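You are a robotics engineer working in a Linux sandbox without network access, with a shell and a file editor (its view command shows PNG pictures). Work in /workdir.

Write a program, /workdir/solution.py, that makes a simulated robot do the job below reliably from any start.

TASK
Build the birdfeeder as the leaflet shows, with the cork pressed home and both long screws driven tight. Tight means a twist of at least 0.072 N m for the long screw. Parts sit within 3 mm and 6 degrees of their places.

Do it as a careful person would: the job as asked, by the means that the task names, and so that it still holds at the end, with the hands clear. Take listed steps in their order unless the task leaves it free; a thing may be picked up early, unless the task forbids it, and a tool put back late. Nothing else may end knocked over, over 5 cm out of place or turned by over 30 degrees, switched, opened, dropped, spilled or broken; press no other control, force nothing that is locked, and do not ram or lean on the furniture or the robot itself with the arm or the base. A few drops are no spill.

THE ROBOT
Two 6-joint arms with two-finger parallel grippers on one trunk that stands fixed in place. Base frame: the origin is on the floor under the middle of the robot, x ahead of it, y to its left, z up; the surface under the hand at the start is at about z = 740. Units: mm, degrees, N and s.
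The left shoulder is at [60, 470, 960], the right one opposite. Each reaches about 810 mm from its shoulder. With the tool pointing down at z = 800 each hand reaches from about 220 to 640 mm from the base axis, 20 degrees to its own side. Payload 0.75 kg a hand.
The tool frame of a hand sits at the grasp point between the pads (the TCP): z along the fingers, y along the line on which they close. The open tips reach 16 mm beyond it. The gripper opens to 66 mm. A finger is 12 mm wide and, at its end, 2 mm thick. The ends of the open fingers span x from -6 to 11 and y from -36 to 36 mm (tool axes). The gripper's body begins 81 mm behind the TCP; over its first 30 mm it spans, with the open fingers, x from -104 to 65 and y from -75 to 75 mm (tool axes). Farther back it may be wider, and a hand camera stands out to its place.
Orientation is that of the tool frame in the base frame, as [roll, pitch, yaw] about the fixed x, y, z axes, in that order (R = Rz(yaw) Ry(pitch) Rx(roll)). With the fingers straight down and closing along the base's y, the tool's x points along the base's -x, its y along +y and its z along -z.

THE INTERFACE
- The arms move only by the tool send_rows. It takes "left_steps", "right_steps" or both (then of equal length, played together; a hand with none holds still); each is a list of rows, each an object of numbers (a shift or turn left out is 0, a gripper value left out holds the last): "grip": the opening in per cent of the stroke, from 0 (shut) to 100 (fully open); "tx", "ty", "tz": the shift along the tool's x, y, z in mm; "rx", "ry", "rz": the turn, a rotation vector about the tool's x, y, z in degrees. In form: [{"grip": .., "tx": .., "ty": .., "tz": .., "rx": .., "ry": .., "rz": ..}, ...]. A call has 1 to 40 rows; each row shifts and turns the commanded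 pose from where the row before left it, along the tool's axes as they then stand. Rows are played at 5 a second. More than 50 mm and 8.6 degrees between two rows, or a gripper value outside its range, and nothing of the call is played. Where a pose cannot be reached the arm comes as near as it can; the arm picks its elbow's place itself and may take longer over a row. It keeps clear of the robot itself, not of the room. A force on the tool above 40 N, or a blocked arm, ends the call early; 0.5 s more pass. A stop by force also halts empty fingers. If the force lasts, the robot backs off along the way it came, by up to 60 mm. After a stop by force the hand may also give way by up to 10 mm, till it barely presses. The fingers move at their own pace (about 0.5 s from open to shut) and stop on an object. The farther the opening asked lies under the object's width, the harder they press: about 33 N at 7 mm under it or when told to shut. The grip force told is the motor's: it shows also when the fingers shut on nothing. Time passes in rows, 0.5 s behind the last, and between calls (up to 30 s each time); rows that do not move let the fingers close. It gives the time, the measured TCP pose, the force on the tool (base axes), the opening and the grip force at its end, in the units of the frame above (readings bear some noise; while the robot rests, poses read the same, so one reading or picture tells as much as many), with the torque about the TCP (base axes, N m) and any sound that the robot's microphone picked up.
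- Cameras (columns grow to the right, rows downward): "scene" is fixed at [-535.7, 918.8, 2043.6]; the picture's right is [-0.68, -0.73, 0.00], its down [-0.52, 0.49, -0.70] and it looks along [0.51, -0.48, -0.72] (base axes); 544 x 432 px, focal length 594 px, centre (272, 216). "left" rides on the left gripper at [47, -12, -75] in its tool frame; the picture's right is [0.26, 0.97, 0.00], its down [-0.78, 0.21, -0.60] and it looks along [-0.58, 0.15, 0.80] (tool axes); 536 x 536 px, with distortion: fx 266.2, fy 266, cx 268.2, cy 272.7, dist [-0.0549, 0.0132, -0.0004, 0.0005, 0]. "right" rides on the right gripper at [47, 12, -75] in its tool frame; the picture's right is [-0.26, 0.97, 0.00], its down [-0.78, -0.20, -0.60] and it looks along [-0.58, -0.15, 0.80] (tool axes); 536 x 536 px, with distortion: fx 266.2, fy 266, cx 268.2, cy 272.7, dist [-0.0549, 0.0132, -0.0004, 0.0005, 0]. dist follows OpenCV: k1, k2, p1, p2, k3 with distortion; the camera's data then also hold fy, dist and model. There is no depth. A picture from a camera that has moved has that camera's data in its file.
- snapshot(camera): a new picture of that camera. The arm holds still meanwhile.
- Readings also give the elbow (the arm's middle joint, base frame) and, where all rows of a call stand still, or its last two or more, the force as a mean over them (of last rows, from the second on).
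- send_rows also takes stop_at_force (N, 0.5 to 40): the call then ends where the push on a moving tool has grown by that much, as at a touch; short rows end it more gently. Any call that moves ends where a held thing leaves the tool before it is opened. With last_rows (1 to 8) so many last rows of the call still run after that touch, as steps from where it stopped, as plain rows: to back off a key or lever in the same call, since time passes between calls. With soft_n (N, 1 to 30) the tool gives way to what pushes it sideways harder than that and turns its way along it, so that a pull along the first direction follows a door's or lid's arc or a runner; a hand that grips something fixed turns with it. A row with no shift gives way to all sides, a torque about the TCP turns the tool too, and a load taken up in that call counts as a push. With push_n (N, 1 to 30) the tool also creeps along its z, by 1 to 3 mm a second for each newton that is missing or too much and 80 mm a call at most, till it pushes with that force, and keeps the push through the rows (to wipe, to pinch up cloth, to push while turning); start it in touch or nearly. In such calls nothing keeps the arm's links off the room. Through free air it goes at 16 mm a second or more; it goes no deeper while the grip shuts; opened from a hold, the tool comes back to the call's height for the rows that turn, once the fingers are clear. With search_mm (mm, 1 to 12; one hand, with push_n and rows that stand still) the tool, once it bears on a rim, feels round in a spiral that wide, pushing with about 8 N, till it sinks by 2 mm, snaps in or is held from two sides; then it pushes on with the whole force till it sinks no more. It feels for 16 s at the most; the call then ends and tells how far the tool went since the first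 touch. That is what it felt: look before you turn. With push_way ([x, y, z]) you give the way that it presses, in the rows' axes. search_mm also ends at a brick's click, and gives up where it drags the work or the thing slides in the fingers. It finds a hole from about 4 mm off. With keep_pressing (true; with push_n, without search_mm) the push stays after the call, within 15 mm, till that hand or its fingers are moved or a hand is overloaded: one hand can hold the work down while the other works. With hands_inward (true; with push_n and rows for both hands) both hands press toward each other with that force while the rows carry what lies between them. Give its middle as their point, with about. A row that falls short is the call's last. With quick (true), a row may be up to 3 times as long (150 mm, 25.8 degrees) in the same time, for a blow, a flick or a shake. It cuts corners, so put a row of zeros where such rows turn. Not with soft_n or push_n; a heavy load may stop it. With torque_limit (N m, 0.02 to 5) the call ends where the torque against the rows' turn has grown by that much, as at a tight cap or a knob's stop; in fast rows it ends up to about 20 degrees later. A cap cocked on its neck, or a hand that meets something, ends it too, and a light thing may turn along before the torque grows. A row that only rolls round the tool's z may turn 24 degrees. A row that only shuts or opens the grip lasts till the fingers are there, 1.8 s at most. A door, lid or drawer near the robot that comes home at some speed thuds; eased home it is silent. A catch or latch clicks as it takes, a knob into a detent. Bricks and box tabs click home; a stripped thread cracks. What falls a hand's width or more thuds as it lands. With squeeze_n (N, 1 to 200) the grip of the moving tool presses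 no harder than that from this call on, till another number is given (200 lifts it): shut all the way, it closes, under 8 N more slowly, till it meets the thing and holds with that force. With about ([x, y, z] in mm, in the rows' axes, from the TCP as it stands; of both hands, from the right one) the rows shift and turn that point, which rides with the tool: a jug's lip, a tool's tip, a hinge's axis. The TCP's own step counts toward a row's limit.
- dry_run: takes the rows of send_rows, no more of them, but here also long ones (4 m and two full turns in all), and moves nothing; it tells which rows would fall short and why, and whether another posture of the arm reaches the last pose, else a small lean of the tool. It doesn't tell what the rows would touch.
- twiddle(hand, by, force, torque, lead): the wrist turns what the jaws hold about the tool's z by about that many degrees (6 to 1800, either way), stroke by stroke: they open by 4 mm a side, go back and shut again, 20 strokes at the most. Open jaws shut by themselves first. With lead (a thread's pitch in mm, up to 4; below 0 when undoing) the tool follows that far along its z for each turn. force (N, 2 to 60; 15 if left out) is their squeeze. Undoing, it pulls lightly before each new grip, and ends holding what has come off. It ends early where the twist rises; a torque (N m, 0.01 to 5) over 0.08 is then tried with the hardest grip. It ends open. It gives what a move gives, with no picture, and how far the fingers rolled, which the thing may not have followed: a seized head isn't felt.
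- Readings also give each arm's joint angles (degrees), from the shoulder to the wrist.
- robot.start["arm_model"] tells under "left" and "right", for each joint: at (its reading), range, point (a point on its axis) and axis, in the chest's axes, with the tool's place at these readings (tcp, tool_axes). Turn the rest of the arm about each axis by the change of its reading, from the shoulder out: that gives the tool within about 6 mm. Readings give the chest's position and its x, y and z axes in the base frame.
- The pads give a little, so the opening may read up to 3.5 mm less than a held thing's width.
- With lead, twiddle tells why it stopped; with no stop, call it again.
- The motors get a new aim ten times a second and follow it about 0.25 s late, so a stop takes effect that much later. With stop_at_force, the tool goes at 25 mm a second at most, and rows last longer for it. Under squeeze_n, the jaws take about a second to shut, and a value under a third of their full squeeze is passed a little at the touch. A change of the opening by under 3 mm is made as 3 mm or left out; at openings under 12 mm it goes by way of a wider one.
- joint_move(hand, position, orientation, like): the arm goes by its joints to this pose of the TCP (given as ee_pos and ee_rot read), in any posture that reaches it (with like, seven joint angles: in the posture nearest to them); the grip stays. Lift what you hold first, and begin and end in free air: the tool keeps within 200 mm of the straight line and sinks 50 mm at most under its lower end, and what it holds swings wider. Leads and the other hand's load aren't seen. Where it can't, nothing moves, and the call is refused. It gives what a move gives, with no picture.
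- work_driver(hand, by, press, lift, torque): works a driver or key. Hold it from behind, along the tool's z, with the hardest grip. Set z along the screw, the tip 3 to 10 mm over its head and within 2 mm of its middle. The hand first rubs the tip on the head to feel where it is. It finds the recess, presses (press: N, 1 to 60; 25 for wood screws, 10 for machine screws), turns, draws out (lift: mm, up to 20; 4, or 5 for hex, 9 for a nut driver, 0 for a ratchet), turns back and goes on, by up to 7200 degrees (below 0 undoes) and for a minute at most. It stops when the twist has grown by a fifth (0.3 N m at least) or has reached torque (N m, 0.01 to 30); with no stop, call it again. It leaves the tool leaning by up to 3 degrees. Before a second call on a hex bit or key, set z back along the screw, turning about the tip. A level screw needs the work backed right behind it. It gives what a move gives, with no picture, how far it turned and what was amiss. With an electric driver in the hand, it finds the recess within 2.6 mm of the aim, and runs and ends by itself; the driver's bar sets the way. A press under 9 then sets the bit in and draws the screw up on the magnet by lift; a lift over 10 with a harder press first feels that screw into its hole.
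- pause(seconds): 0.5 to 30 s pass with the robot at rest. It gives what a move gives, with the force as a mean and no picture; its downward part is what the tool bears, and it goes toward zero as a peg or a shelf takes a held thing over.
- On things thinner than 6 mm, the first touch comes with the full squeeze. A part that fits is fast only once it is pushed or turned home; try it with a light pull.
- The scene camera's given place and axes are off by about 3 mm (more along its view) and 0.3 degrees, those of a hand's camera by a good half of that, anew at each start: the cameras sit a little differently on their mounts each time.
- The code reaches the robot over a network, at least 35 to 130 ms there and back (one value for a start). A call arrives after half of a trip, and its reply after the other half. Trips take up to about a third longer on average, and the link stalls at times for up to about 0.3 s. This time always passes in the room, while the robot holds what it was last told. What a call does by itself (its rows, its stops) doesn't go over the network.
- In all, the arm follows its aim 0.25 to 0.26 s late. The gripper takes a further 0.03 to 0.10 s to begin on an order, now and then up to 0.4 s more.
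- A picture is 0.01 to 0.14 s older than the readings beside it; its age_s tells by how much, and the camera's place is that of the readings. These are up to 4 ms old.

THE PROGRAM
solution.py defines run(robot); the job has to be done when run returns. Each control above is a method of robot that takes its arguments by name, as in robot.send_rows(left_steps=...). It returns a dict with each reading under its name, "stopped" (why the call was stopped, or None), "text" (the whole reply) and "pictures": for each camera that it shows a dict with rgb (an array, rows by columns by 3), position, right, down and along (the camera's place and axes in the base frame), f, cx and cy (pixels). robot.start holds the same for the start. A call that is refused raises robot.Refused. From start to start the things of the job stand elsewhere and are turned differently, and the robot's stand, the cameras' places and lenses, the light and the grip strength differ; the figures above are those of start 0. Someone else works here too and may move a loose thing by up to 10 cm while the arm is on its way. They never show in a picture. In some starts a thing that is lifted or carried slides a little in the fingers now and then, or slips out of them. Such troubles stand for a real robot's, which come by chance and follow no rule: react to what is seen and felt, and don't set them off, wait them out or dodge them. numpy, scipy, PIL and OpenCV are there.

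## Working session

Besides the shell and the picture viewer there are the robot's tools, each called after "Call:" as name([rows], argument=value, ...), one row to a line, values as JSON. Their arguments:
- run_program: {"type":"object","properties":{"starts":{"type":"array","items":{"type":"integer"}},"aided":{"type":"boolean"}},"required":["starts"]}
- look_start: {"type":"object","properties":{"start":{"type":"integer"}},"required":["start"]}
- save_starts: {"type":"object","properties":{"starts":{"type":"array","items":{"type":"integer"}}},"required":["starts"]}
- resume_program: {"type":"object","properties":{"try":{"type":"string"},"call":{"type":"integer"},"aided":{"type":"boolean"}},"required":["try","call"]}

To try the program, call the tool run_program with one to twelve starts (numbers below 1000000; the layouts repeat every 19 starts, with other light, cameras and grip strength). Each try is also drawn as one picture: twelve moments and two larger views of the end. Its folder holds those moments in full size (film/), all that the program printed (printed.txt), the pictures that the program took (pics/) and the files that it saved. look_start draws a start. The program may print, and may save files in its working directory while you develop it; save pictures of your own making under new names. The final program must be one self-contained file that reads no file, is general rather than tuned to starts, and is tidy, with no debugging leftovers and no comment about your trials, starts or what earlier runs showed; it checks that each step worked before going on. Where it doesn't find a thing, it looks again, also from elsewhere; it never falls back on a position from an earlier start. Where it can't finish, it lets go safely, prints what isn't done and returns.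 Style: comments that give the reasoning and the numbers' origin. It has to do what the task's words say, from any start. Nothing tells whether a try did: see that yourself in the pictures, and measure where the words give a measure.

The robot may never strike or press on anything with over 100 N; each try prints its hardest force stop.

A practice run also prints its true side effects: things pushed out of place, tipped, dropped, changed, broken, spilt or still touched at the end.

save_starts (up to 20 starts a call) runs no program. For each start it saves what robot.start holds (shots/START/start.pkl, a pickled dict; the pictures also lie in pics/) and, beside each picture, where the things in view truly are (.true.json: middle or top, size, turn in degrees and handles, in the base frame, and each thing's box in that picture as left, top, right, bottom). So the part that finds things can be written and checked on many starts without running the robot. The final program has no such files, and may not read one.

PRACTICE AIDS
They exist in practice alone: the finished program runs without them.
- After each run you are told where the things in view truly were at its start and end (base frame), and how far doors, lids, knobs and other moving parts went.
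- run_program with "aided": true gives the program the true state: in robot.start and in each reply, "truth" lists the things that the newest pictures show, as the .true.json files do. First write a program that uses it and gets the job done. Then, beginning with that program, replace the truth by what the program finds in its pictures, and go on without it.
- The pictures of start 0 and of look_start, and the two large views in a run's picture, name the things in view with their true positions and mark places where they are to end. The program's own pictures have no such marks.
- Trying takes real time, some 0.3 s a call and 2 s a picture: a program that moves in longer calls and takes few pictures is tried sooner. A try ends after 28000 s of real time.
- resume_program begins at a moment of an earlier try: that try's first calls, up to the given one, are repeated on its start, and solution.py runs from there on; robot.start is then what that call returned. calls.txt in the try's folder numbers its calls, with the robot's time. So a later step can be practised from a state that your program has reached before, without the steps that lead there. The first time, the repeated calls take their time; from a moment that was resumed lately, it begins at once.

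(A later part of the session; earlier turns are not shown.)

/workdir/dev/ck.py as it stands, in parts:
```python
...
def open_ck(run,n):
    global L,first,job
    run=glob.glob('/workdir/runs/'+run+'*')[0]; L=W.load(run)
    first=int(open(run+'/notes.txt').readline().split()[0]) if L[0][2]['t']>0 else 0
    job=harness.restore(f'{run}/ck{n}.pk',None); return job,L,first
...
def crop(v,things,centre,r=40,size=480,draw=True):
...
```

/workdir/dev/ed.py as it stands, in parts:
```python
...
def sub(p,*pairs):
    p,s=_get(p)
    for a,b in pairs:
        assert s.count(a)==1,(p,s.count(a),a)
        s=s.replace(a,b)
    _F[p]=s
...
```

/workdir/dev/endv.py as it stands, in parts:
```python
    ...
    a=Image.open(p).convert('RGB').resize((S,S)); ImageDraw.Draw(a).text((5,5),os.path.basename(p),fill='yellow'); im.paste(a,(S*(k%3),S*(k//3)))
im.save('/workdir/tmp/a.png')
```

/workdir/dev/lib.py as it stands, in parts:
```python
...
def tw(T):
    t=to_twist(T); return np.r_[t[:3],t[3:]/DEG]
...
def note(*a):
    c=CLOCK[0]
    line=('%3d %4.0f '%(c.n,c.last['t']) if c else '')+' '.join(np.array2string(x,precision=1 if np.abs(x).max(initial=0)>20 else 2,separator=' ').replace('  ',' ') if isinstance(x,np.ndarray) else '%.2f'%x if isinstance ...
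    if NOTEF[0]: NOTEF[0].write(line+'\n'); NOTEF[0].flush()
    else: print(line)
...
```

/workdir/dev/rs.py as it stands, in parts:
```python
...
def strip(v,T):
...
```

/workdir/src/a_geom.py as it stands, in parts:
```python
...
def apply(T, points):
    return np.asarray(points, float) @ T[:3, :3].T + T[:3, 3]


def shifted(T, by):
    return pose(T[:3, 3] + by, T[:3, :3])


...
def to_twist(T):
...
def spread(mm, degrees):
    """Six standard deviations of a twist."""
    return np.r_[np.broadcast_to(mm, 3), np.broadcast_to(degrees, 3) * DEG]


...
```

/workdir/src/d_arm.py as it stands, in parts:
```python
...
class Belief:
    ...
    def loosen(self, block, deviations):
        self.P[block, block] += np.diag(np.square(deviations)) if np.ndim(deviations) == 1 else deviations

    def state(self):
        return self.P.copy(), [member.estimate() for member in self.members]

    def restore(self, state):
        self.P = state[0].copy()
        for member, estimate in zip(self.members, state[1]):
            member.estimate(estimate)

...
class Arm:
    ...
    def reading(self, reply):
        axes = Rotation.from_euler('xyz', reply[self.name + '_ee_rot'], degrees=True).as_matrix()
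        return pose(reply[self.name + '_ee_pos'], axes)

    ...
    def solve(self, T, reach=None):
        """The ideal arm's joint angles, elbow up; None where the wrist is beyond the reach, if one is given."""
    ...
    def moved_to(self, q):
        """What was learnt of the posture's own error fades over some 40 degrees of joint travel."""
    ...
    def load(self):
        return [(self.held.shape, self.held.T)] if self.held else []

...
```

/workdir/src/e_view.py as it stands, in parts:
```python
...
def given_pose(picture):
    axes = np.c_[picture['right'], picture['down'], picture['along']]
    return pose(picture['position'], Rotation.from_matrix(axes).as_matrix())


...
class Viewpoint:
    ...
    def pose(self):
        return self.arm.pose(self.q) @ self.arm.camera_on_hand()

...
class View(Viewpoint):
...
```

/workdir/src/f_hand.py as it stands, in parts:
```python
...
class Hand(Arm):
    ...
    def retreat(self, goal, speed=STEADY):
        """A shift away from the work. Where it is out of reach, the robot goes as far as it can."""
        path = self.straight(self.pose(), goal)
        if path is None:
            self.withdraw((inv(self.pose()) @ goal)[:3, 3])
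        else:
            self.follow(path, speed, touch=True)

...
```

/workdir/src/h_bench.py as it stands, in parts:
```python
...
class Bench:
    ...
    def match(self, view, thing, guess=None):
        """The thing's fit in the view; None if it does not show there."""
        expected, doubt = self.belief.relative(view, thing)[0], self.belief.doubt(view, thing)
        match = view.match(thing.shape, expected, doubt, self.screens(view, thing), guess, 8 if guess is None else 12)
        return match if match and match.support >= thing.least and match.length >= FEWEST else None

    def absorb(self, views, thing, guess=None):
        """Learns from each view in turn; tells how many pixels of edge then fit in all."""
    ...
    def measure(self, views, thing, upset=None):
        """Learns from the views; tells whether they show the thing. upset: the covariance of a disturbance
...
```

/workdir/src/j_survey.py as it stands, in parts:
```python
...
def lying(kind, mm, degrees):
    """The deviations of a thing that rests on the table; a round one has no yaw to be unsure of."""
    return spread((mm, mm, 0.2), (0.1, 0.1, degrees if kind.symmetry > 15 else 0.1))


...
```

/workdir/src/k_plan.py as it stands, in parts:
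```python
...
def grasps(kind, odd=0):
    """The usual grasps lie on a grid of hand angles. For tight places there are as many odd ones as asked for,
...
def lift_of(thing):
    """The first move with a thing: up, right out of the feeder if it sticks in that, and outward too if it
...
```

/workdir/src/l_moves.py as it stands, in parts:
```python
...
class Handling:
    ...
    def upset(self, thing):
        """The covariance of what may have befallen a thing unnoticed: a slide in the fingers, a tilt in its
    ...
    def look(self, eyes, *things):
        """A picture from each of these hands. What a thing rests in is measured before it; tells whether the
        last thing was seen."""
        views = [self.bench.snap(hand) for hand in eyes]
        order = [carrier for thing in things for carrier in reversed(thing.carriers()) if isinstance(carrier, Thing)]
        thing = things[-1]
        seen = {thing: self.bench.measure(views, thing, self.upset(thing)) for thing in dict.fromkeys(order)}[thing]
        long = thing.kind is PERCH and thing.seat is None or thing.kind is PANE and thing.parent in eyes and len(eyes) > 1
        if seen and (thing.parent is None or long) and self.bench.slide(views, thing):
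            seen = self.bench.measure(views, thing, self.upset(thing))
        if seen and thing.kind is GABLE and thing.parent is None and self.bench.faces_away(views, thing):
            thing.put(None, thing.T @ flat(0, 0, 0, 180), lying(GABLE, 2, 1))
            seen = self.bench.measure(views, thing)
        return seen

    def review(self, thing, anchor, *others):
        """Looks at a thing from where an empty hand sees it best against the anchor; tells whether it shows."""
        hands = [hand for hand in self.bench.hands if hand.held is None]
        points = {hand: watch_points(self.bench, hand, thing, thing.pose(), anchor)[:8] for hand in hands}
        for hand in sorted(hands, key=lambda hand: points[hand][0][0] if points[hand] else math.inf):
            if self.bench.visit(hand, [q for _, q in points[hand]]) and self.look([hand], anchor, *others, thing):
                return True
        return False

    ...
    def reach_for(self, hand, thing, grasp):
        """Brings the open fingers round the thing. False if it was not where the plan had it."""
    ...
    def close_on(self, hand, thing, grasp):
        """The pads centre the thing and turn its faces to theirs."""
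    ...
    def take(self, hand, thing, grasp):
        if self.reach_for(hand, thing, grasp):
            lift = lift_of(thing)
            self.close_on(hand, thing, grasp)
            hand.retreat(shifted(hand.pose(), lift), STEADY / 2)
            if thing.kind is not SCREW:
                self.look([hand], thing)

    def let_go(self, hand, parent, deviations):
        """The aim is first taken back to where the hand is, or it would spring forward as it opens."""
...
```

```bash
cd /workdir && cat src/a_geom.py src/d_arm.py
```

```text
"""Builds the birdfeeder in the leaflet's order: base, wedge, perches, gables, panes, roof, cork, hanger, screws.

The seats leave half a millimetre of play, while the arms' readings are off by millimetres and degrees. So
every part has a model of its edges, which is fitted to the hand cameras' pictures, and one filter learns
from these fits both where the things are and how the arms err. Each part is measured against its seat
while it is held, led in by touch, and looked at again after it has been let go. A step that fails is
repeated from however things then stand.
"""
import contextlib
import functools
import itertools
import math

import cv2
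import numpy as np
from scipy.spatial import ConvexHull
from scipy.spatial.transform import Rotation

# ----------------------------------------------------------------------------
# Poses: 4 x 4 matrices in mm. A twist is (shift in mm, rotation vector in rad).
# ----------------------------------------------------------------------------
DEG = math.pi / 180
EX, EY, EZ = np.eye(3)


def turn(axis, degrees):
    return cv2.Rodrigues(np.asarray(axis, float) * degrees * DEG)[0]


def pose(at=(0, 0, 0), axes=None):
    result = np.eye(4)
    result[:3, 3] = at
    if axes is not None:
        result[:3, :3] = axes
    return result


def flat(x, y, z, yaw=0.0):
    """An upright pose."""
    return pose((x, y, z), turn(EZ, yaw))


def inv(T):
    return pose(-T[:3, :3].T @ T[:3, 3], T[:3, :3].T)


def apply(T, points):
    return np.asarray(points, float) @ T[:3, :3].T + T[:3, 3]


def shifted(T, by):
    return pose(T[:3, 3] + by, T[:3, :3])


def from_twist(twist):
    twist = np.asarray(twist, float)
    return pose(twist[:3], cv2.Rodrigues(twist[3:].copy())[0])


def to_twist(T):
    R = T[:3, :3]
    axis = np.array([R[2, 1] - R[1, 2], R[0, 2] - R[2, 0], R[1, 0] - R[0, 1]]) / 2
    sin, cos = np.linalg.norm(axis), (np.trace(R) - 1) / 2
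    if cos < -0.9:
        return np.r_[T[:3, 3], Rotation.from_matrix(R).as_rotvec()]
    return np.concatenate([T[:3, 3], axis * math.atan2(sin, cos) / max(sin, 1e-12)])


def skew(v):
    return np.array([[0, -v[2], v[1]], [v[2], 0, -v[0]], [-v[1], v[0], 0]])


def adjoint(T):
    """Carries a twist in T's own frame over to the frame that T is given in."""
    A = np.zeros((6, 6))
    A[:3, :3] = A[3:, 3:] = T[:3, :3]
    A[:3, 3:] = skew(T[:3, 3]) @ T[:3, :3]
    return A


def unit(v):
    v = np.asarray(v, float)
    return v / np.maximum(np.linalg.norm(v, axis=-1, keepdims=True), 1e-9)


def wrap(degrees, period=360.0):
    return (degrees + period / 2) % period - period / 2


def heading(v):
    return math.degrees(math.atan2(v[1], v[0]))


def yaw_of(T):
    return heading(T[:3, 0])


def angle_between(a, b):
    return math.degrees(math.acos(np.clip(unit(a) @ unit(b), -1, 1)))


def spread(mm, degrees):
    """Six standard deviations of a twist."""
    return np.r_[np.broadcast_to(mm, 3), np.broadcast_to(degrees, 3) * DEG]


def scatter_about(frame, deviations):
    """The covariance of a twist that has these deviations at the frame's origin and along its axes."""
    A = adjoint(frame)
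    return A @ np.diag(np.square(deviations)) @ A.T


# ----------------------------------------------------------------------------
# Belief: one Kalman filter over the arms' hidden errors and the poses of all things.
# ----------------------------------------------------------------------------
class Belief:
    """Each member owns a block of the state and has locate(): its pose in the room, and how a change
    of the state twists that pose (in the room's axes)."""
    SIZE = 204  # two arms of 30 numbers, and up to 24 things of 6

    def __init__(self):
        self.P = np.zeros((self.SIZE, self.SIZE))
        self.members, self.used = [], 0

    def enter(self, member, deviations):
        member.block = slice(self.used, self.used + len(deviations))
        self.used += len(deviations)
        self.members.append(member)
        self.reset(member.block, deviations)

    def reset(self, block, deviations):
        self.P[block, :] = self.P[:, block] = 0
        self.loosen(block, deviations)

    def loosen(self, block, deviations):
        self.P[block, block] += np.diag(np.square(deviations)) if np.ndim(deviations) == 1 else deviations

    def state(self):
        return self.P.copy(), [member.estimate() for member in self.members]

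    def restore(self, state):
        self.P = state[0].copy()
        for member, estimate in zip(self.members, state[1]):
            member.estimate(estimate)

    def relative(self, a, b):
        """b's pose in a's frame (the room's if a is None), and how the state twists it in b's own axes."""
        T, J = b.locate()
        Ta, Ja = a.locate() if a else (np.eye(4), 0)
        return inv(Ta) @ T, adjoint(inv(T)) @ (J - Ja)

    def doubt(self, a, b):
        G = self.relative(a, b)[1]
        return G @ self.P @ G.T

    def learn(self, a, b, T, weight, pull=0.0):
        """Takes in that b's pose in a's frame is T, twisted by what solves weight @ twist = pull."""
        total = np.zeros(self.SIZE)
        for _ in range(3):
            now, G = self.relative(a, b)
            PG = self.P @ G.T
            gain = PG @ np.linalg.inv(np.eye(6) + weight @ G @ PG)
            step = gain @ (pull + weight @ (to_twist(inv(now) @ T) + G @ total)) - total
            total += step
            for member in self.members:
                member.nudge(step[member.block])
            if np.abs((G @ step)[3:]).max() < 0.3 * DEG:
                break
        self.P -= gain @ weight @ PG.T
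        self.P = (self.P + self.P.T) / 2


class Thing:
    """Its pose is kept in its parent's frame: the room (None), a hand, or the thing that it sits in."""

    def __init__(self, belief, kind, T, deviations, parent=None):
        self.belief, self.kind, self.shape, self.T, self.parent = belief, kind, kind.shape, T, parent
        self.seat = None     # its place in the base's frame, once it sits there
        self.home = None     # the rack or block that it was taken from, and its pose in that
        self.lost = False
        self.least = min(kind.least, 0.32)   # low views show fewer of its edges than those from above
        belief.enter(self, deviations)

    def nudge(self, step):
        if step.any():
            self.T = self.T @ from_twist(step)

    def estimate(self, T=None):
        self.T = self.T if T is None else T
        return self.T

    def carriers(self):
        """Itself, and all that it rests in."""
        return [self] + (self.parent.carriers() if isinstance(self.parent, Thing) else [self.parent])

    def missing(self):
        return any(isinstance(carrier, Thing) and carrier.lost for carrier in self.carriers())

    def pose(self):
        return self.parent.pose() @ self.T if self.parent else self.T

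    def locate(self):
        T, J = self.parent.locate() if self.parent else (np.eye(4), np.zeros((6, Belief.SIZE)))
        T = T @ self.T
        J[:, self.block] += adjoint(T)
        return T, J

    def pass_to(self, parent, deviations):
        """Changes the parent and keeps the pose, which the change disturbs by about the deviations."""
        self.T, G = self.belief.relative(parent, self)
        P = self.belief.P
        P[self.block, :] = G @ P
        P[:, self.block] = P @ G.T
        self.parent = parent
        self.belief.loosen(self.block, deviations)

    def put(self, parent, T, deviations):
        self.parent, self.T = parent, T
        self.belief.reset(self.block, deviations)


# ----------------------------------------------------------------------------
# The arms. Link lengths and joint ranges are those of robot.start["arm_model"].
# ----------------------------------------------------------------------------
UPPER_ARM, FOREARM, WRIST = np.array([60.0, 0, 300]), 300.0, 199.8
LOWEST, HIGHEST = np.array([-175, -104, 2, -175, 8, -175]), np.array([175, 70, 178, 175, 126, 175])
REACH = 604.0  # of the wrist from the shoulder, with the arm all but stretched
TIP = np.array([3.5, 0, 16])  # the middle of the fingers' ends
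OPENING = 66.0

# The gripper in the tool frame, from the task's figures and from its outline in the hand cameras.
# A finger's y counts outward from its pad.
FINGER = ([(x, y, 16) for x in (-1.2, 8.7) for y in (0, 1.5)] + [(-23, 5.5, -53), (-23, 27, -53), (20, 5, -37), (20, 22, -37)],
          [(x, y, z) for x, z in ((19, -42), (26, -45), (28, -52), (20, -75), (-30, -75), (-30, -64), (-23, -53))
           for y in (6.5, 26.5)])
GRIPPER_BODY = [box(-38, 28, -76, 76, -108, -75, False), box(-40, 30, -25, 25, -170, -108, False),
                box(-120, -40, -26, 26, -146, -89, False)]

# The stand's table-like top as the robot keeps clear of it, some 5 mm larger than it is, and each arm's turret on it.
STAND = Shape([box(-100, 175, -700, 700, 770, 837, False)] + [drum(95, 2, 837, 1000, (60, s * 470)) for s in SIGNS])


def rotation_y(a):
    c, s = math.cos(a), math.sin(a)
    return np.array([[c, 0, s], [0, 1, 0], [-s, 0, c]])


def rotation_z(a):
    c, s = math.cos(a), math.sin(a)
    return np.array([[c, -s, 0], [s, c, 0], [0, 0, 1]])


class Arm:
    """q holds the six joint angles as they are read. The true arm differs by `error`: an offset and a
    scale error at each joint, a twist of the arm on its stand, one of the camera on the hand, and a
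    small twist of the hand that changes with the posture and stands for everything else."""
    WANDER = spread(0.3, 0.04)
    DEVIATIONS = np.r_[0.7, 0.7, 0.7, 2.5, 2.5, 2.5, [0.12] * 6, spread(4, 0.2), spread(1.5, 0.2), WANDER]

    def __init__(self, belief, name, start):
        self.belief, self.name, self.side = belief, name, 1 if name == 'left' else -1
        self.shoulder = np.array([60.0, 470.0 * self.side, 960.0])
        self.error = np.zeros(30)
        belief.enter(self, self.DEVIATIONS)
        self.held, self.shapes = None, {}
        self.q = self.solve(self.reading(start))
        self.width = start[name + '_grip_width']
        self.mount = inv(self.reading(start)) @ given_pose(start['pictures'][name])
        self.lens = Lens(start['pictures'][name])
        self.clarity = 1.0   # how clearly its camera shows edges, against a sharp one

    def reading(self, reply):
        axes = Rotation.from_euler('xyz', reply[self.name + '_ee_rot'], degrees=True).as_matrix()
        return pose(reply[self.name + '_ee_pos'], axes)

    def links(self, q):
        """The ideal arm: its tool pose, and a point and the axis of each joint."""
        a = np.asarray(q) * DEG
        turret = rotation_z(-self.side * a[0])
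        fore = turret @ rotation_y(a[1] + a[2])
        rolled = fore @ rotation_z(-self.side * a[3])
        hand = rolled @ rotation_y(a[4]) @ rotation_z(-self.side * a[5])
        elbow = self.shoulder + turret @ rotation_y(a[1]) @ UPPER_ARM
        wrist = elbow + FOREARM * fore[:, 2]
        points = np.array([self.shoulder, self.shoulder, elbow, wrist, wrist, wrist])
        axes = np.array([-self.side * EZ, turret[:, 1], turret[:, 1], -self.side * fore[:, 2], rolled[:, 1],
                         -self.side * hand[:, 2]])
        return pose(wrist + WRIST * hand[:, 2], hand), points, axes

    def solve(self, T, reach=None):
        """The ideal arm's joint angles, elbow up; None where the wrist is beyond the reach, if one is given."""
        x, y, z = T[:3, 3] - WRIST * T[:3, 2] - self.shoulder
        span, upper = math.sqrt(x * x + y * y + z * z), math.hypot(60, 300)
        if reach and not 120 < span < reach:
            return None
        azimuth, slope = math.atan2(y, x), math.atan2(math.hypot(x, y), z)
        lower = slope - math.acos(min(1, (upper ** 2 + span ** 2 - FOREARM ** 2) / (2 * upper * span))) - math.atan2(60, 300)
        fore = slope + math.acos(min(1, (FOREARM ** 2 + span ** 2 - upper ** 2) / (2 * FOREARM * span)))
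        R = (rotation_z(azimuth) @ rotation_y(fore)).T @ T[:3, :3]
        return np.array([-self.side * azimuth, lower, fore - lower, -self.side * math.atan2(R[1, 2], R[0, 2]),
                         math.acos(np.clip(R[2, 2], -1, 1)), -self.side * math.atan2(R[2, 1], -R[2, 0])]) / DEG

    def footing(self):
        return pose(self.shoulder) @ from_twist(self.error[12:18]) @ pose(-self.shoulder)

    def bent(self, q):
        return q + self.error[:6] + self.error[6:12] * q / 100

    def pose(self, q=None):
        """Where the tool truly is."""
        return self.footing() @ self.links(self.bent(self.q if q is None else q))[0] @ from_twist(self.error[24:])

    def joints_for(self, T, margin=3.0):
        """The readings at which the tool truly is at T, or None. The margin is in degrees from the joints' ends;
        each also keeps the wrist 3 mm from the stretch, where the elbow swings far for every millimetre."""
        q = self.solve(inv(self.footing()) @ T @ inv(from_twist(self.error[24:])), REACH - 3 * min(margin, 4))
        if q is None:
            return None
        q = (q - self.error[:6]) / (1 + self.error[6:12] / 100)
        return q if (q > LOWEST + margin).all() and (q < HIGHEST - margin).all() and abs(q[3]) < 120 else None

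    def locate(self, q=None):
        q = self.q if q is None else q
        _, points, axes = self.links(self.bent(q))
        T, footing = self.pose(q), self.footing()
        joints = adjoint(footing) @ np.c_[np.cross(points, axes), axes].T * DEG
        J = np.zeros((6, Belief.SIZE))
        J[:, self.block] = np.c_[joints, joints * q / 100, adjoint(footing @ pose(self.shoulder)), np.zeros((6, 6)), adjoint(T)]
        return T, J

    def camera_on_hand(self):
        return self.mount @ from_twist(self.error[18:24])

    def nudge(self, step):
        self.error += step

    def estimate(self, error=None):
        self.error = self.error if error is None else error.copy()
        return self.error.copy()

    def moved_to(self, q):
        """What was learnt of the posture's own error fades over some 40 degrees of joint travel."""
        keep = math.exp(-np.linalg.norm(q - self.q) / 40)
        block = slice(self.block.stop - 6, self.block.stop)
        self.error[24:] *= keep
        self.belief.P[block, :] *= keep
        self.belief.P[:, block] *= keep
        self.belief.loosen(block, self.WANDER * math.sqrt(1 - keep ** 2))
        self.q = q

    def fingers(self, width):
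        return [np.array(points) * (1, s, 1) + (0, s * width / 2, 0) for s in SIGNS for points in FINGER]

    def gripper(self, width=None):
        width = int(round(self.width if width is None else width))
        if width not in self.shapes:
            camera = box(28, 65, -12 * self.side - 14, -12 * self.side + 14, -98, -67, False)
            self.shapes[width] = Shape([Hull(points) for points in self.fingers(width)] + GRIPPER_BODY + [camera])
        return self.shapes[width]

    def load(self):
        return [(self.held.shape, self.held.T)] if self.held else []

    def bones(self, q):
        """Points along the upper arm, forearm and wrist; the links are some 40 mm thick around them."""
        T, points, _ = self.links(self.bent(q))
        return np.vstack([np.linspace(points[1], points[2], 6)[2:], np.linspace(points[2], points[3], 11)[1:],
                          apply(T, (0, 0, -165))])
```

```bash
cd /workdir && cat > dev/slides.py <<'E'
"dev: how far held things were found to have slid"
import glob,re,numpy as np,collections
rows=[];grips=collections.Counter();noshow=[]
for f in sorted(glob.glob('/workdir/runs/0[3-6]*/notes.txt')):
    held=None;k=0
    for l in open(f):
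        m=re.match(r'\s*(\d+)\s+(\d+) grip (\w+)',l)
        if m: held=m[3];grips[held]+=1;k=0;continue
        if 'seated?' in l or 'dragged' in l: held=None
        if 'not show' in l: noshow.append((f.split('/')[-2],l.strip()))
        m=re.match(r'\s*(\d+)\s+(\d+)\s+see (\w+) (\w+) (.*?)\[(.*)\]',l)
        if m and m[4]==held and held!='base':
            k+=1
            t=np.array(m[6].split(),float); ln=int(m[5].split()[-1])
            if k<=3 and (np.linalg.norm(t[:3])>6 or ln==0): rows.append((held,f.split('/')[-2],m[1],k,m[3],m[5],t))
print(grips)
for r in sorted(rows,key=lambda r:r[0]):
    if r[0]!='screw' or np.linalg.norm(r[6][:3])>22 or r[5].strip()=='0': print(*r)
print(*noshow,sep='\n')
E
python dev/slides.py | cut -c1-170 | head -150
```

```text
Counter({'perch': 238, 'pane': 205, 'gable': 202, 'screw': 184, 'cork': 147, 'wedge': 112, 'roof': 106, 'base': 103, 'hanger': 99, 'driver': 92})
driver 043_start132 493 2 rl MOVED 130 > 231  [-0.14  2.97 -7.96  1.11  0.07 -0.26]
gable 041_start109 171 1 l  253  [-6.4   1.06  0.9  -0.19  5.26 -3.03]
gable 041_start111 187 2 lr MOVED 0 > 513  [ 0.48  0.18 -6.03  0.13 -0.28  0.12]
gable 042_start126 234 2 lr MOVED 0 > 531  [-1.88 -2.99 -7.15 -1.42  1.44 -0.34]
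gable 043_start133 163 2 lr MOVED 319 > 657  [ 1.22 -0.12 -6.51 -0.03 -0.63  0.47]
gable 054_start144 226 2 lr MOVED 0 > 563  [ 0.89 -4.97 -3.91 -2.81 -0.6  -0.2 ]
gable 054_start146 185 1 l MOVED 0 > 334  [ -4.49   0.35 -17.82   0.19   2.81  -2.41]
gable 056_start174 248 2 lr MOVED 0 > 500  [ 0.33 -1.47 -5.99 -0.78 -0.26 -0.18]
gable 059_start181 196 2 lr MOVED 289 > 570  [ 0.01  0.35 -6.57  0.18  0.23 -0.01]
gable 059_start185 185 2 lr MOVED 0 > 570  [-0.53 -2.78 -5.36 -1.09  0.38 -0.41]
gable 069_start227 175 1 l MOVED 0 > 253  [-0.74 -0.59 -7.83 -0.15  0.07 -0.32]
hanger 042_start127 354 1 r MOVED 208 > 278  [ 6.06 -1.07  0.22 -1.39 -1.5  -0.01]
hanger 043_start133 367 1 r MOVED 162 > 298  [ 5.69  1.58 -2.68  2.04  0.99 -0.21]
hanger 043_start138 332 1 r MOVED 155 > 243  [ 7.05 -0.4  -0.53 -0.31 -0.59  0.67]
pane 030_start99 253 1 l MOVED 132 > 206  [-1.06 -5.47 -3.61 -5.74  1.24  0.5 ]
pane 030_start99 261 2 lr MOVED 335 > 548  [ 0.55  5.42  4.13  5.5  -1.18 -0.37]
pane 041_start111 297 2 lr MOVED 110 > 524  [ 0.75  0.05 -7.29  0.11 -0.4  -0.15]
pane 042_start122 272 2 lr MOVED 302 > 651  [  2.3    0.62 -14.9    1.06  -1.08  -0.28]
pane 042_start123 225 2 lr MOVED 352 > 588  [ 5.09  2.87  2.7   3.03  0.55 -0.06]
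pane 043_start128 215 1 l MOVED 295 > 377  [ 5.65 -0.54 -2.09 -0.58 -2.62 -0.52]
pane 054_start149 201 1 l MOVED 258 > 313  [ 8.58  0.64  1.13  0.37 -5.58 -1.  ]
pane 054_start149 204 2 lr MOVED 315 > 413  [-7.84 -0.27  0.83 -0.08  5.68  0.89]
pane 056_start167 232 2 lr MOVED 303 > 525  [ 0.26  0.73 -7.25  0.53  0.35  0.06]
pane 059_start178 214 2 lr MOVED 349 > 472  [6.11 0.7  2.61 0.86 0.81 0.27]
pane 065_start219 255 1 l MOVED 169 > 234  [-2.23 -4.78 -4.77 -5.04  1.55  0.25]
pane 065_start219 260 2 lr MOVED 199 > 444  [ 1.41  4.56  5.    4.82 -0.65 -0.15]
perch 030_start95 111 2 lr MOVED 393 > 485  [-7.42 -0.62 -2.17  0.26 -0.98 -0.04]
perch 041_start114 120 2 lr MOVED 394 > 523  [-8.81 -0.58 -2.23  0.1  -2.26  0.3 ]
perch 042_start109 90 2 lr  545  [ 8.81  0.46  1.97 -0.01  2.78 -0.71]
perch 042_start109 122 2 lr  467  [-7.65 -0.68  1.9  -0.04 -0.24 -0.17]
perch 042_start120 92 2 lr MOVED 383 > 465  [-7.86 -0.77 -1.33  0.4  -3.41  1.55]
perch 043_start130 88 2 lr MOVED 288 > 463  [-7.68 -0.55 -2.94  0.28 -3.35  0.63]
perch 055_start156 114 2 lr  511  [ 9.23  0.18 -1.12 -0.07  1.05  0.25]
perch 055_start158 92 2 lr  436  [-8.38 -0.5  -0.81  0.18 -2.33  1.17]
perch 055_start159 92 3 lr  456  [ 6.53  0.28 -1.43 -0.08  1.57  0.3 ]
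perch 056_start180 160 2 lr  525  [ 6.29  0.05  0.13 -0.03  2.25  0.23]
perch 059_start181 104 1 l  0  [0. 0. 0. 0. 0. 0.]
perch 059_start182 117 1 l  0  [0. 0. 0. 0. 0. 0.]
perch 059_start182 122 2 lr MOVED 179 > 357  [-5.97 -0.56  0.55  0.02 -0.1  -0.15]
perch 059_start183 144 2 lr MOVED 272 > 493  [-9.16 -1.01 -1.72  0.45 -3.3   1.65]
perch 059_start183 175 2 lr MOVED 380 > 524  [-11.23  -0.06  -1.28   0.55  -1.09  -0.23]
perch 065_start218 231 2 lr MOVED 238 > 428  [ 8.46 -3.41  3.48 -0.3   5.46  5.55]
perch 065_start222 104 2 lr MOVED 297 > 459  [-20.9  -1.   -5.1   0.6  -4.4   1. ]
roof 056_start170 280 2 rl MOVED 0 > 1188  [-0.83 -0.16 -7.01 -0.16  0.28 -0.18]
wedge 054_start148 48 1 l  366  [ -4.7  -3.5 -24.8   1.    0.4  -0.2]
```

```bash
cd /workdir && cat dev/sv.py dev/fake.py dev/ck.py dev/ed.py | head -120; cat runs/068_start234/pics/196_left.json; echo; cat runs/068_start234/pics/191_left.json
```

```text
exec(open('/workdir/dev/lib.py').read())
sys.path.insert(0,'/workdir/dev')
from wrap import *
LAY=pickle.load(open('/workdir/tmp/lay.pkl','rb'))
NAMES={'feeder base':BASE,'seed wedge':WEDGE,'feeder gable':GABLE,'clear pane':PANE,'feeder perch':PERCH,'green feeder roof':ROOF,'feeder hanger':HANGER,'filler cork':CORK,'long screw':SCREW,'electric cross screwdriver':DRIVER,'cross screwdriver':HAND_DRIVER}
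def truths(tr):
    out=[]
    for t in tr:
        k=NAMES.get(t['name'])
        if k is None: continue
        z={PERCH:t['centre'][2],DRIVER:746,HAND_DRIVER:740}.get(k,t['foot_top_z'][0])
        out.append((k,flat(*t['centre'][:2],z,t['yaw'])))
    P=np.mean([T[:3,3] for k,T in out if k is PANE],0); sx,sy=round((P[0]-490)/50)*50,round((P[1]-265)/50)*50
    out+=[(PANE_RACK,flat(490+sx,265+sy,740,-90)),(PERCH_RACK,flat(320+sx,290+sy,740,-90)),(SCREW_BLOCK,flat(530+sx,-185+sy,740,-90)),(DRIVER_BLOCK,flat(530+sx,-374.3+sy,740,-90))]
    return out
def layout(run): return int(run.rstrip('/').split('start')[-1])%19
def views_of(run,n=None):
    r=Replay(run); b=Bench(r); V=[]
    for l in r.L:
        if l[0]=='snapshot':
            (nm,p),=unpack(l[2])['pictures'].items(); h=getattr(b,nm)
            V.append((h,p,h.solve(given_pose(p)@inv(h.mount))))
    return b,V[:n]
"offline robot: ideal kinematics, blank pictures"
import pickle, numpy as np
class Fake:
    class Refused(Exception): pass
    def __init__(s,G,layout):
        s.G=G; s.start=pickle.load(open(f'/workdir/shots/{layout}/start.pkl','rb')); s.start['truth']=pickle.load(open('/workdir/tmp/lay.pkl','rb'))[layout]
        R=G['Rotation']; s.T={n:G['pose'](s.start[n+'_ee_pos'],R.from_euler('xyz',s.start[n+'_ee_rot'],degrees=True).as_matrix()) for n in('left','right')}
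        s.w={n:66. for n in s.T}; s.t=0; s.n=0
        s.mount={n:G['inv'](s.T[n])@G['given_pose'](s.start['pictures'][n]) for n in s.T}
    def reply(s):
        R=s.G['Rotation']; r={'t':s.t,'stopped':None,'text':''}; s.n+=1
        for n,T in s.T.items():
            r[n+'_ee_pos']=T[:3,3].tolist(); r[n+'_ee_rot']=R.from_matrix(T[:3,:3]).as_euler('xyz',degrees=True).tolist(); r[n+'_grip_width']=s.w[n]; r[n+'_force']=[0,0,0]
        return r
    def joint_move(s,hand,position,orientation,like):
        s.T[hand]=s.G['pose'](position,s.G['Rotation'].from_euler('xyz',orientation,degrees=True).as_matrix()); s.t+=1; return s.reply()
    def send_rows(s,left_steps=None,right_steps=None,**k):
        for n,rows in(('left',left_steps),('right',right_steps)):
            for r in rows or []:
                s.T[n]=s.T[n]@s.G['from_twist']([r.get(k,0) for k in('tx','ty','tz')]+[r.get(k,0)*np.pi/180 for k in('rx','ry','rz')])
                if 'grip' in r: s.w[n]=r['grip']*.66
        s.t+=.5+.2*len(left_steps or right_steps); return s.reply()
    def work_driver(s,**k): s.t+=10; return s.reply()
    def snapshot(s,camera):
        C=s.T[camera]@s.mount[camera]; s.n+=1
        return {'pictures':{camera:dict(s.start['pictures'][camera],position=C[:3,3],right=C[:3,0],down=C[:3,1],along=C[:3,2])}}
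"load a checkpoint offline: job, L, first = open_ck('019',438); view(n) gives the picture of call n as a View"
import sys; sys.path.insert(0,'/workdir/dev')
import sol, harness, wrap as W
from sol import *
def open_ck(run,n):
    global L,first,job
    run=glob.glob('/workdir/runs/'+run+'*')[0]; L=W.load(run)
    first=int(open(run+'/notes.txt').readline().split()[0]) if L[0][2]['t']>0 else 0
    job=harness.restore(f'{run}/ck{n}.pk',None); return job,L,first
def view(n):
    (nm,p),=W.unpack(L[n-first][2])['pictures'].items(); h=getattr(job.bench,nm)
    w=next(l[2][nm+'_grip_width'] for l in L[n-first::-1] if nm+'_grip_width' in l[2])
    return View(h,p,h.solve(given_pose(p)@inv(h.mount)),w)
def crop(v,things,centre,r=40,size=480,draw=True):
    c=v.lens.project(apply(inv(v.pose()),[centre]))[0]; sc=size/(2*r)
    M=np.array([[-sc,0,size/2+sc*c[0]],[0,-sc,size/2+sc*c[1]]])
    im=cv2.warpAffine(np.clip(v.image,0,255).astype(np.uint8)[:,:,::-1],M,(size,size),flags=cv2.INTER_CUBIC)
    for i,t in enumerate(things if draw else []):
        T=inv(v.pose())@t.pose(); rows=v.visible(t.shape,T,job.bench.screens(v,t)[:-1])
        for u,w in v.lens.project(apply(T,rows[:,:3]))@M[:,:2].T+M[:,2]:
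            cv2.circle(im,(int(round(u)),int(round(w))),2,[(0,255,255),(255,255,0),(0,0,255),(255,0,255)][i%4],-1)
    return im
"edits are kept in memory and written at exit only if all of them applied"
import atexit, sys
_F={}
def _get(p):
    p='/workdir/src/'+p+('' if p.endswith('.py') else '.py')
    if p not in _F: _F[p]=open(p).read()
    return p,_F[p]
def sub(p,*pairs):
    p,s=_get(p)
    for a,b in pairs:
        assert s.count(a)==1,(p,s.count(a),a)
        s=s.replace(a,b)
    _F[p]=s
def between(p,a,b,new):
    p,s=_get(p); i=s.index(a); j=s.index(b,i) if b else len(s); _F[p]=s[:i]+new+s[j:]
def _write():
    if not hasattr(sys,'last_value'):
        for p,s in _F.items(): open(p,'w').write(s)
atexit.register(_write)
{"position": [269.2, 382.8, 939.7], "right": [0.245, 0.9514, 0.187], "down": [0.9474, -0.2758, 0.162], "along": [0.2057, 0.1375, -0.9689], "f": 266.2, "cx": 268.2, "cy": 272.7, "fy": 266.0, "dist": [-0.0549, 0.0132, -0.0004, 0.0005, 0], "model": "radial", "age_s": 0.024}
{"position": [284.4, 370.9, 948.1], "right": [0.2467, 0.9512, 0.1855], "down": [0.9478, -0.2768, 0.1585], "along": [0.202, 0.1366, -0.9698], "f": 266.2, "cx": 268.2, "cy": 272.7, "fy": 266.0, "dist": [-0.0549, 0.0132, -0.0004, 0.0005, 0], "model": "radial", "age_s": 0.039}
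```

```bash
cd /workdir && cat > tmp/t1.py <<'E'
exec(open('/workdir/dev/ck.py').read())
import json,time
from PIL import Image
job,L,first=open_ck('069_start234',162); b=job.bench
def pic(name,w):
    d=json.load(open(f'/workdir/runs/068_start234/pics/{name}.json')); d['rgb']=np.array(Image.open(f'/workdir/runs/068_start234/pics/{name}.png').convert('RGB'))
    h=getattr(b,name[4:]); h.moved_to(h.solve(given_pose(d)@inv(h.mount))); h.width=w
    return View(h,d,h.q,w)
g=[t for t in b.of(GABLE) if t.seat is None][0]; h=b.left
for n,w in (('188_left',66),('191_left',36)):
    v=pic(n,w); print(b.measure([v],g,job.upset(g)), g.T[:3,3])
grasp=min(grasps(GABLE),key=lambda gr:np.linalg.norm(to_twist(inv(g.pose()@gr.T)@h.pose())[3:]))
print(to_twist(inv(g.pose()@grasp.T)@h.pose())/spread(1,1))
v=pic('196_left',17.4)
g.put(h,inv(grasp.T),spread(1,1)); h.held,h.grasp=g,grasp
before=b.belief.state(); ims=[]
for drop in (0,6,10,13,16,19,22,25,28):
    b.belief.restore(before); g.T=g.T@pose(-drop*EZ); b.belief.loosen(g.block,job.upset(g)); t0=time.time()
    ln=b.absorb([v],g); m=b.match(v,g)
    print(drop,int(ln),m and round(m.support,2),np.round(apply(inv(g.T),grasp.contact),1),np.round(to_twist(grasp.T@g.T)/spread(1,1),1),round(time.time()-t0,2))
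    ims.append(crop(v,[g],apply(g.pose(),(0,0,100)),140,480))
cv2.imwrite('/workdir/tmp/a.png',np.vstack([np.hstack(ims[i:i+3]) for i in (0,3,6)]))
E
python tmp/t1.py
```

```text
  see l gable  344 [-0.14 -0.42 -0.19 0.05 0.02 -0.06]
True [269.7  409.88 739.98]
  see l gable  489 [-0.17 -0.28 0.02 -0.01 -0.02 0.04]
True [269.63 410.03 739.97]
[ -0.28   0.43 -38.46  -0.     0.07   0.13]
0 0 None [-0.  0. 76.] [ 0. -0.  0.  0.  0.  0.] 0.17
6 0 None [-0.  0. 82.] [ 0. -0. -6.  0.  0.  0.] 0.17
10 285 0.62 [-0.3 -4.7 99.5] [ -7.6   5.1 -23.2   0.1   4.7  -2.7] 0.14
13 285 0.62 [-0.3 -4.7 99.6] [ -7.6   5.1 -23.3   0.1   4.7  -2.7] 0.11
16 287 0.62 [-0.3 -4.7 99.6] [ -7.6   5.1 -23.3   0.1   4.7  -2.6] 0.13
19 284 0.62 [-0.3 -4.6 99.7] [ -7.6   5.  -23.4   0.1   4.7  -2.6] 0.11
22 287 0.62 [-0.3 -4.6 99.8] [ -7.6   5.  -23.5   0.1   4.7  -2.6] 0.09
25 287 0.62 [-0.3 -4.6 99.8] [ -7.7   4.9 -23.5   0.1   4.7  -2.6] 0.11
28 284 0.63 [-0.3 -4.6 99.9] [ -7.7   4.9 -23.6   0.1   4.7  -2.6] 0.12
```

```bash
cd /workdir; ls -d runs/*start74 runs/*start88; for r in runs/*start74 runs/*start88; do echo $r; grep -n -E "TROUBLE|grip gable" $r/notes.txt | head -6 | cut -c1-200; done; grep -l -E "left the|leaves|lost" runs/*/notes.txt | wc -l; grep -h -E "TROUBLE.*stopped" runs/*/notes.txt | sed 's/^ *[0-9]* *[0-9]* //' | cut -c1-130 | sort | uniq -c | sort -rn | head -20
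```

```text
runs/028_start74
runs/029_start74
runs/030_start88
runs/028_start74
125:146  351 grip gable 17.50 [ 0.49 0.35 0.26 -0.19 0.07 0.04]
149:171  401 grip gable 17.50 [-1.55 0.33 0.76 -0.02 -0.5 -0. ]
151:176  418 TROUBLE the gable the left arm was stopped: stopped in row 10 (left hand): the held thing left the tool; the commanded pose is now the measured one
162:190  449 grip gable 17.50 [ 0.1  0.87 -1.9 -0.12 -0.76 0.02]
204:233  544 TROUBLE the gable the gable does not go in
247:273  618 TROUBLE the gable the gable does not go in
runs/029_start74
177:173  376 grip gable 17.50 [ 1.8  1.31 -2.73 -0.18 0.13 0.18]
203:201  430 grip gable 17.30 [-0.01 0.14 -0.57 0.  -0.05 0.05]
runs/030_start88
203:218  530 grip gable 17.40 [-0.89 -0.81 1.08 0.14 -0.08 0.13]
205:222  542 TROUBLE the gable the left arm was stopped: stopped in row 10 (left hand): the held thing left the tool; the commanded pose is now the measured one
210:266  626 TROUBLE the gable the gable is lost
215:315  725 TROUBLE the gable the gable is lost
220:368  827 TROUBLE the gable the gable is lost
225:426  946 TROUBLE the gable the gable is lost
22
      2 TROUBLE the roof the right arm was stopped: stopped in row 8 (right hand): the held thing left the tool; the commanded pose is now
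      2 TROUBLE the gable the left arm was stopped: stopped in row 8 (left hand): the held thing left the tool; the commanded pose is now 
      2 TROUBLE the gable the left arm was stopped: stopped in row 10 (left hand): the held thing left the tool; the commanded pose is now
      1 TROUBLE the roof the right arm was stopped: stopped in row 11 (right hand): the held thing left the tool; the commanded pose is no
      1 TROUBLE the perch the left arm was stopped: stopped in row 3 (left hand): the held thing left the tool; the commanded pose is now 
      1 TROUBLE the perch the left arm was stopped: stopped in row 18 (left hand): the held thing left the tool; the commanded pose is now
      1 TROUBLE the perch the left arm was stopped: stopped in row 1 (left hand): the held thing left the tool; the commanded pose is now 
      1 TROUBLE the pane the left arm was stopped: stopped in row 31 (left hand): the force on the tool passed its limit at 41 N (the read
      1 TROUBLE the hanger the right arm was stopped: stopped in row 7 (right hand): the held thing left the tool; the commanded pose is n
      1 TROUBLE the gable the left arm was stopped: stopped in row 5 (left hand): the held thing left the tool; the commanded pose is now 
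      1 TROUBLE the base the left arm was stopped: stopped in row 8 (left hand): the held thing left the tool; the commanded pose is now t
      1 TROUBLE the base the left arm was stopped: stopped in row 7 (left hand): the held thing left the tool; the commanded pose is now t
      1 TROUBLE the base the left arm was stopped: stopped in row 1 (left hand): the held thing left the tool; the commanded pose is now t
```

```bash
cd /workdir && cat > tmp/e.py <<'E'
exec(open('dev/ed.py').read())
sub('l_moves',
("""        long = thing.kind is PERCH and thing.seat is None""",
"""        if not seen and thing.parent in self.bench.hands and thing.kind is not SCREW:
            seen = self.hangs_lower(views, thing)
        long = thing.kind is PERCH and thing.seat is None"""),
("""    def review(self, thing, anchor, *others):""",
"""    def hangs_lower(self, views, thing):
        \"\"\"Whether a held thing shows where it would be had it slid down between the pads, by up to as much as
        they reached over it. Each search covers some 10 mm either way.\"\"\"
        grasp, before = thing.parent.grasp, self.belief.state()
        overlap = thing.shape.corners[:, 2].max() - apply(grasp.T, grasp.contact)[2]
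        for drop in np.arange(16, overlap + 4, 16):
            thing.T = thing.T @ pose(-drop * EZ)
            if self.bench.measure(views, thing, self.upset(thing)):
                note('  hangs lower', drop)  # DEV
                return True
            self.belief.restore(before)
        return False

    def review(self, thing, anchor, *others):"""),
("""        if self.reach_for(hand, thing, grasp):
            lift = lift_of(thing)
            self.close_on(hand, thing, grasp)
            hand.retreat(shifted(hand.pose(), lift), STEADY / 2)
            if thing.kind is not SCREW:
                self.look([hand], thing)
""",
"""        \"\"\"A thing that stays behind by 14 mm as the fingers rise hangs by their very ends, or is still in its
        rack. It is put down again, to be taken anew.\"\"\"
        if self.reach_for(hand, thing, grasp):
            lift, place, parent, T = lift_of(thing), thing.pose(), thing.parent, thing.T
            self.close_on(hand, thing, grasp)
            hand.retreat(shifted(hand.pose(), lift), STEADY / 2)
            if thing.kind is not SCREW and self.look([hand], thing) and (grasp.T @ thing.T)[2, 3] < -14:
                note('put down again', tw(grasp.T @ thing.T))  # DEV
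                hand.go(place @ inv(thing.T), SLOW, touch=True)
                self.let_go(hand, parent, spread(1, 1))
                thing.put(parent, T, lying(thing.kind, 2, 2))
"""))
E
python tmp/e.py; cat dev/sol.py | head -40; cat dev/wrap.py | head -60; sed -n 150,170p runs/068_start234/calls.txt
```

```text
exec(open('/workdir/dev/lib.py').read())
"dev only: logs every call; pictures as png"
import pickle, time, cv2, numpy as np
def _pack(r):
    r=dict(r)
    if r.get('pictures'):
        r['pictures']={c:dict(p,rgb=cv2.imencode('.png',np.asarray(p['rgb']),[cv2.IMWRITE_PNG_COMPRESSION,1])[1].tobytes()) for c,p in r['pictures'].items()}
    return r
def unpack(r):
    r=dict(r)
    if r.get('pictures'):
        r['pictures']={c:dict(p,rgb=cv2.imdecode(np.frombuffer(p['rgb'],np.uint8),1)) for c,p in r['pictures'].items()}
    return r
class Log:
    def __init__(s,robot):
        s.robot=robot; s.Refused=robot.Refused; s.start=robot.start; s.f=open('log.pk','wb'); s.n=0; s.last=robot.start; s.real=0; s.t0=time.time()
        pickle.dump(('start',{},_pack(robot.start)),s.f)
    def __getattr__(s,n):
        def f(**k):
            t=time.time(); s.n+=1
            try: r=getattr(s.robot,n)(**k)
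            except s.Refused as e:
                pickle.dump((n,k,{'refused':str(e)}),s.f); s.f.flush(); raise
            s.real+=time.time()-t
            pickle.dump((n,k,_pack(r)),s.f); s.f.flush()
            if 'left_ee_pos' in r: s.last=r
            return r
        return f
def load(run):
    L=[]
    with open(run+'/log.pk','rb') as f:
        while True:
            try: L.append(pickle.load(f))
            except EOFError: return L
class Replay:
    class Refused(Exception): pass
    class End(BaseException): pass
    def __init__(s,run,until=None): s.L=load(run); s.start=unpack(s.L[0][2]); s.n=0; s.until=until or len(s.L)-1; s.last=s.start
    def __getattr__(s,n):
        def f(**k):
            if s.n<s.until and s.L[s.n+1][0]!=n:
                if n=='joint_move': return unpack(s.last)
                if s.L[s.n+1][0]=='joint_move': s.n+=1
            if s.n>=s.until or s.L[s.n+1][0]!=n: raise s.End(f'{s.n} wanted {n}')
            s.n+=1; r=s.L[s.n][2]
            if 'refused' in r: raise s.Refused(r['refused'])
            if 'left_ee_pos' in r: s.last=r
            return unpack(r)
        return f
150 363.7 s send_rows
151 364.6 s send_rows
152 368.2 s send_rows
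153 369.2 s send_rows
154 369.2 s snapshot
155 369.3 s snapshot
156 378.6 s send_rows
157 380.1 s send_rows
158 380.2 s snapshot
159 381.4 s joint_move
160 384.5 s send_rows
161 384.6 s snapshot
162 388.6 s send_rows
163 389.6 s send_rows
164 392.6 s send_rows
165 392.6 s snapshot
166 398.6 s send_rows
167 407.3 s send_rows
168 413.5 s send_rows
169 421.9 s send_rows
170 422.0 s snapshot
```

```bash
cd /workdir && cat > tmp/p.py <<'E'
b=job.bench; st=b.robot.start
for h in b.hands:
    h.moved_to(h.solve(h.reading(st))); h.aim=None; h.width=st[h.name+'_grip_width']; h.squeeze=st[h.name+'_gripper_force']
g=[t for t in b.of(GABLE) if t.seat is None][0]; h=b.left
grasp=min(grasps(GABLE),key=lambda gr:np.linalg.norm(to_twist(inv(g.pose()@gr.T)@h.pose())[3:]))
job.reach_for=lambda *a: True
def close_on(hand,thing,grasp):
    thing.put(hand,inv(grasp.T),spread(1,1)); hand.held,hand.grasp=thing,grasp
job.close_on=close_on
def once(*a,**k): del h.retreat
h.retreat=once
job.take(h,g,grasp)
del job.reach_for, job.close_on
E
echo '{"troubles":3,"stop":"the pane","resume":"069_start234/ck162.pk","patch":"exec(open(\"/workdir/tmp/p.py\").read(),dict(globals(),job=job))"}' > tmp/cfg.json; cat tmp/cfg.json
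```

```text
{"troubles":3,"stop":"the pane","resume":"069_start234/ck162.pk","patch":"exec(open(\"/workdir/tmp/p.py\").read(),dict(globals(),job=job))"}
```

Call:
resume_program(try="068_start234", call=164)

```text
start 234: the program ran to its end; ended at 473 s after 37 calls; force stops 0; side effects: none; picture: runs/070_start234/film.png
truly, at the start (base frame, mm): feeder base middle [438.0, -23.0, 754.0], turned -90.0 degrees; seed wedge middle [247.0, 4.0, 756.0], turned -106.0 degrees; feeder gable middle [499.0, 350.0, 790.0], turned -83.0 degrees; clear pane middle [460.0, 215.0, 782.0], turned -90.0 degrees; feeder perch middle [394.0, 224.0, 746.0], turned -95.0 degrees; feeder gable middle [273.0, 407.0, 790.0], turned -118.0 degrees; clear pane middle [520.0, 215.0, 782.0], turned -90.0 degrees; feeder perch middle [349.0, 240.0, 756.0], turned -90.0 degrees; green feeder roof middle [333.0, -361.0, 761.0], turned -113.0 degrees; feeder hanger middle [708.0, -209.0, 771.0], turned 23.0 degrees; filler cork middle [390.0, -194.0, 752.0], turned 177.0 degrees; long screw middle [530.0, -210.0, 812.0], turned -90.0 degrees; long screw middle [530.0, -260.0, 812.0], turned -90.0 degrees; electric cross screwdriver middle [529.0, -383.0, 899.0], turned -90.0 degrees; way bar (green end pushed in: it drives in; red: o middle [524.0, -383.0, 848.0], slid to 5.0 (shut -5.0, open 5.0); leaflet middle [675.0, 122.0, 873.0], turned -86.0 degrees
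truly, at the end (base frame, mm): feeder base middle [345.0, -8.0, 754.0], turned -92.0 degrees; seed wedge middle [345.0, -8.0, 772.0], turned -92.0 degrees; feeder gable middle [348.0, 67.0, 806.0], turned -91.0 degrees; clear pane middle [460.0, 215.0, 782.0], turned -90.0 degrees; feeder perch middle [251.0, -6.0, 756.0], turned -91.0 degrees; feeder gable middle [343.0, -83.0, 806.0], turned 89.0 degrees; clear pane middle [520.0, 215.0, 782.0], turned -90.0 degrees; feeder perch middle [439.0, -12.0, 756.0], turned -91.0 degrees; green feeder roof middle [333.0, -361.0, 761.0], turned -113.0 degrees; feeder hanger middle [708.0, -209.0, 771.0], turned 23.0 degrees; filler cork middle [390.0, -194.0, 752.0], turned 177.0 degrees; long screw middle [530.0, -210.0, 812.0], turned -90.0 degrees; long screw middle [530.0, -260.0, 812.0], turned -90.0 degrees; electric cross screwdriver middle [529.0, -383.0, 899.0], turned -90.0 degrees; cross screwdriver middle [530.0, -466.0, 841.0], turned -90.0 degrees; leaflet middle [675.0, 122.0, 873.0], turned -86.0 degrees
truly, parts that move: way bar (green end pushed in: it drives in; red: o slides from -5 (shut) to 5 (open) mm: 5 at the start, 5 to 5 on the way, 5 at the end
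resumed 069_start234/ck162.pk
stopped by cfg
calls 199 sim 472 real 101 cpu 5 MB 121
```

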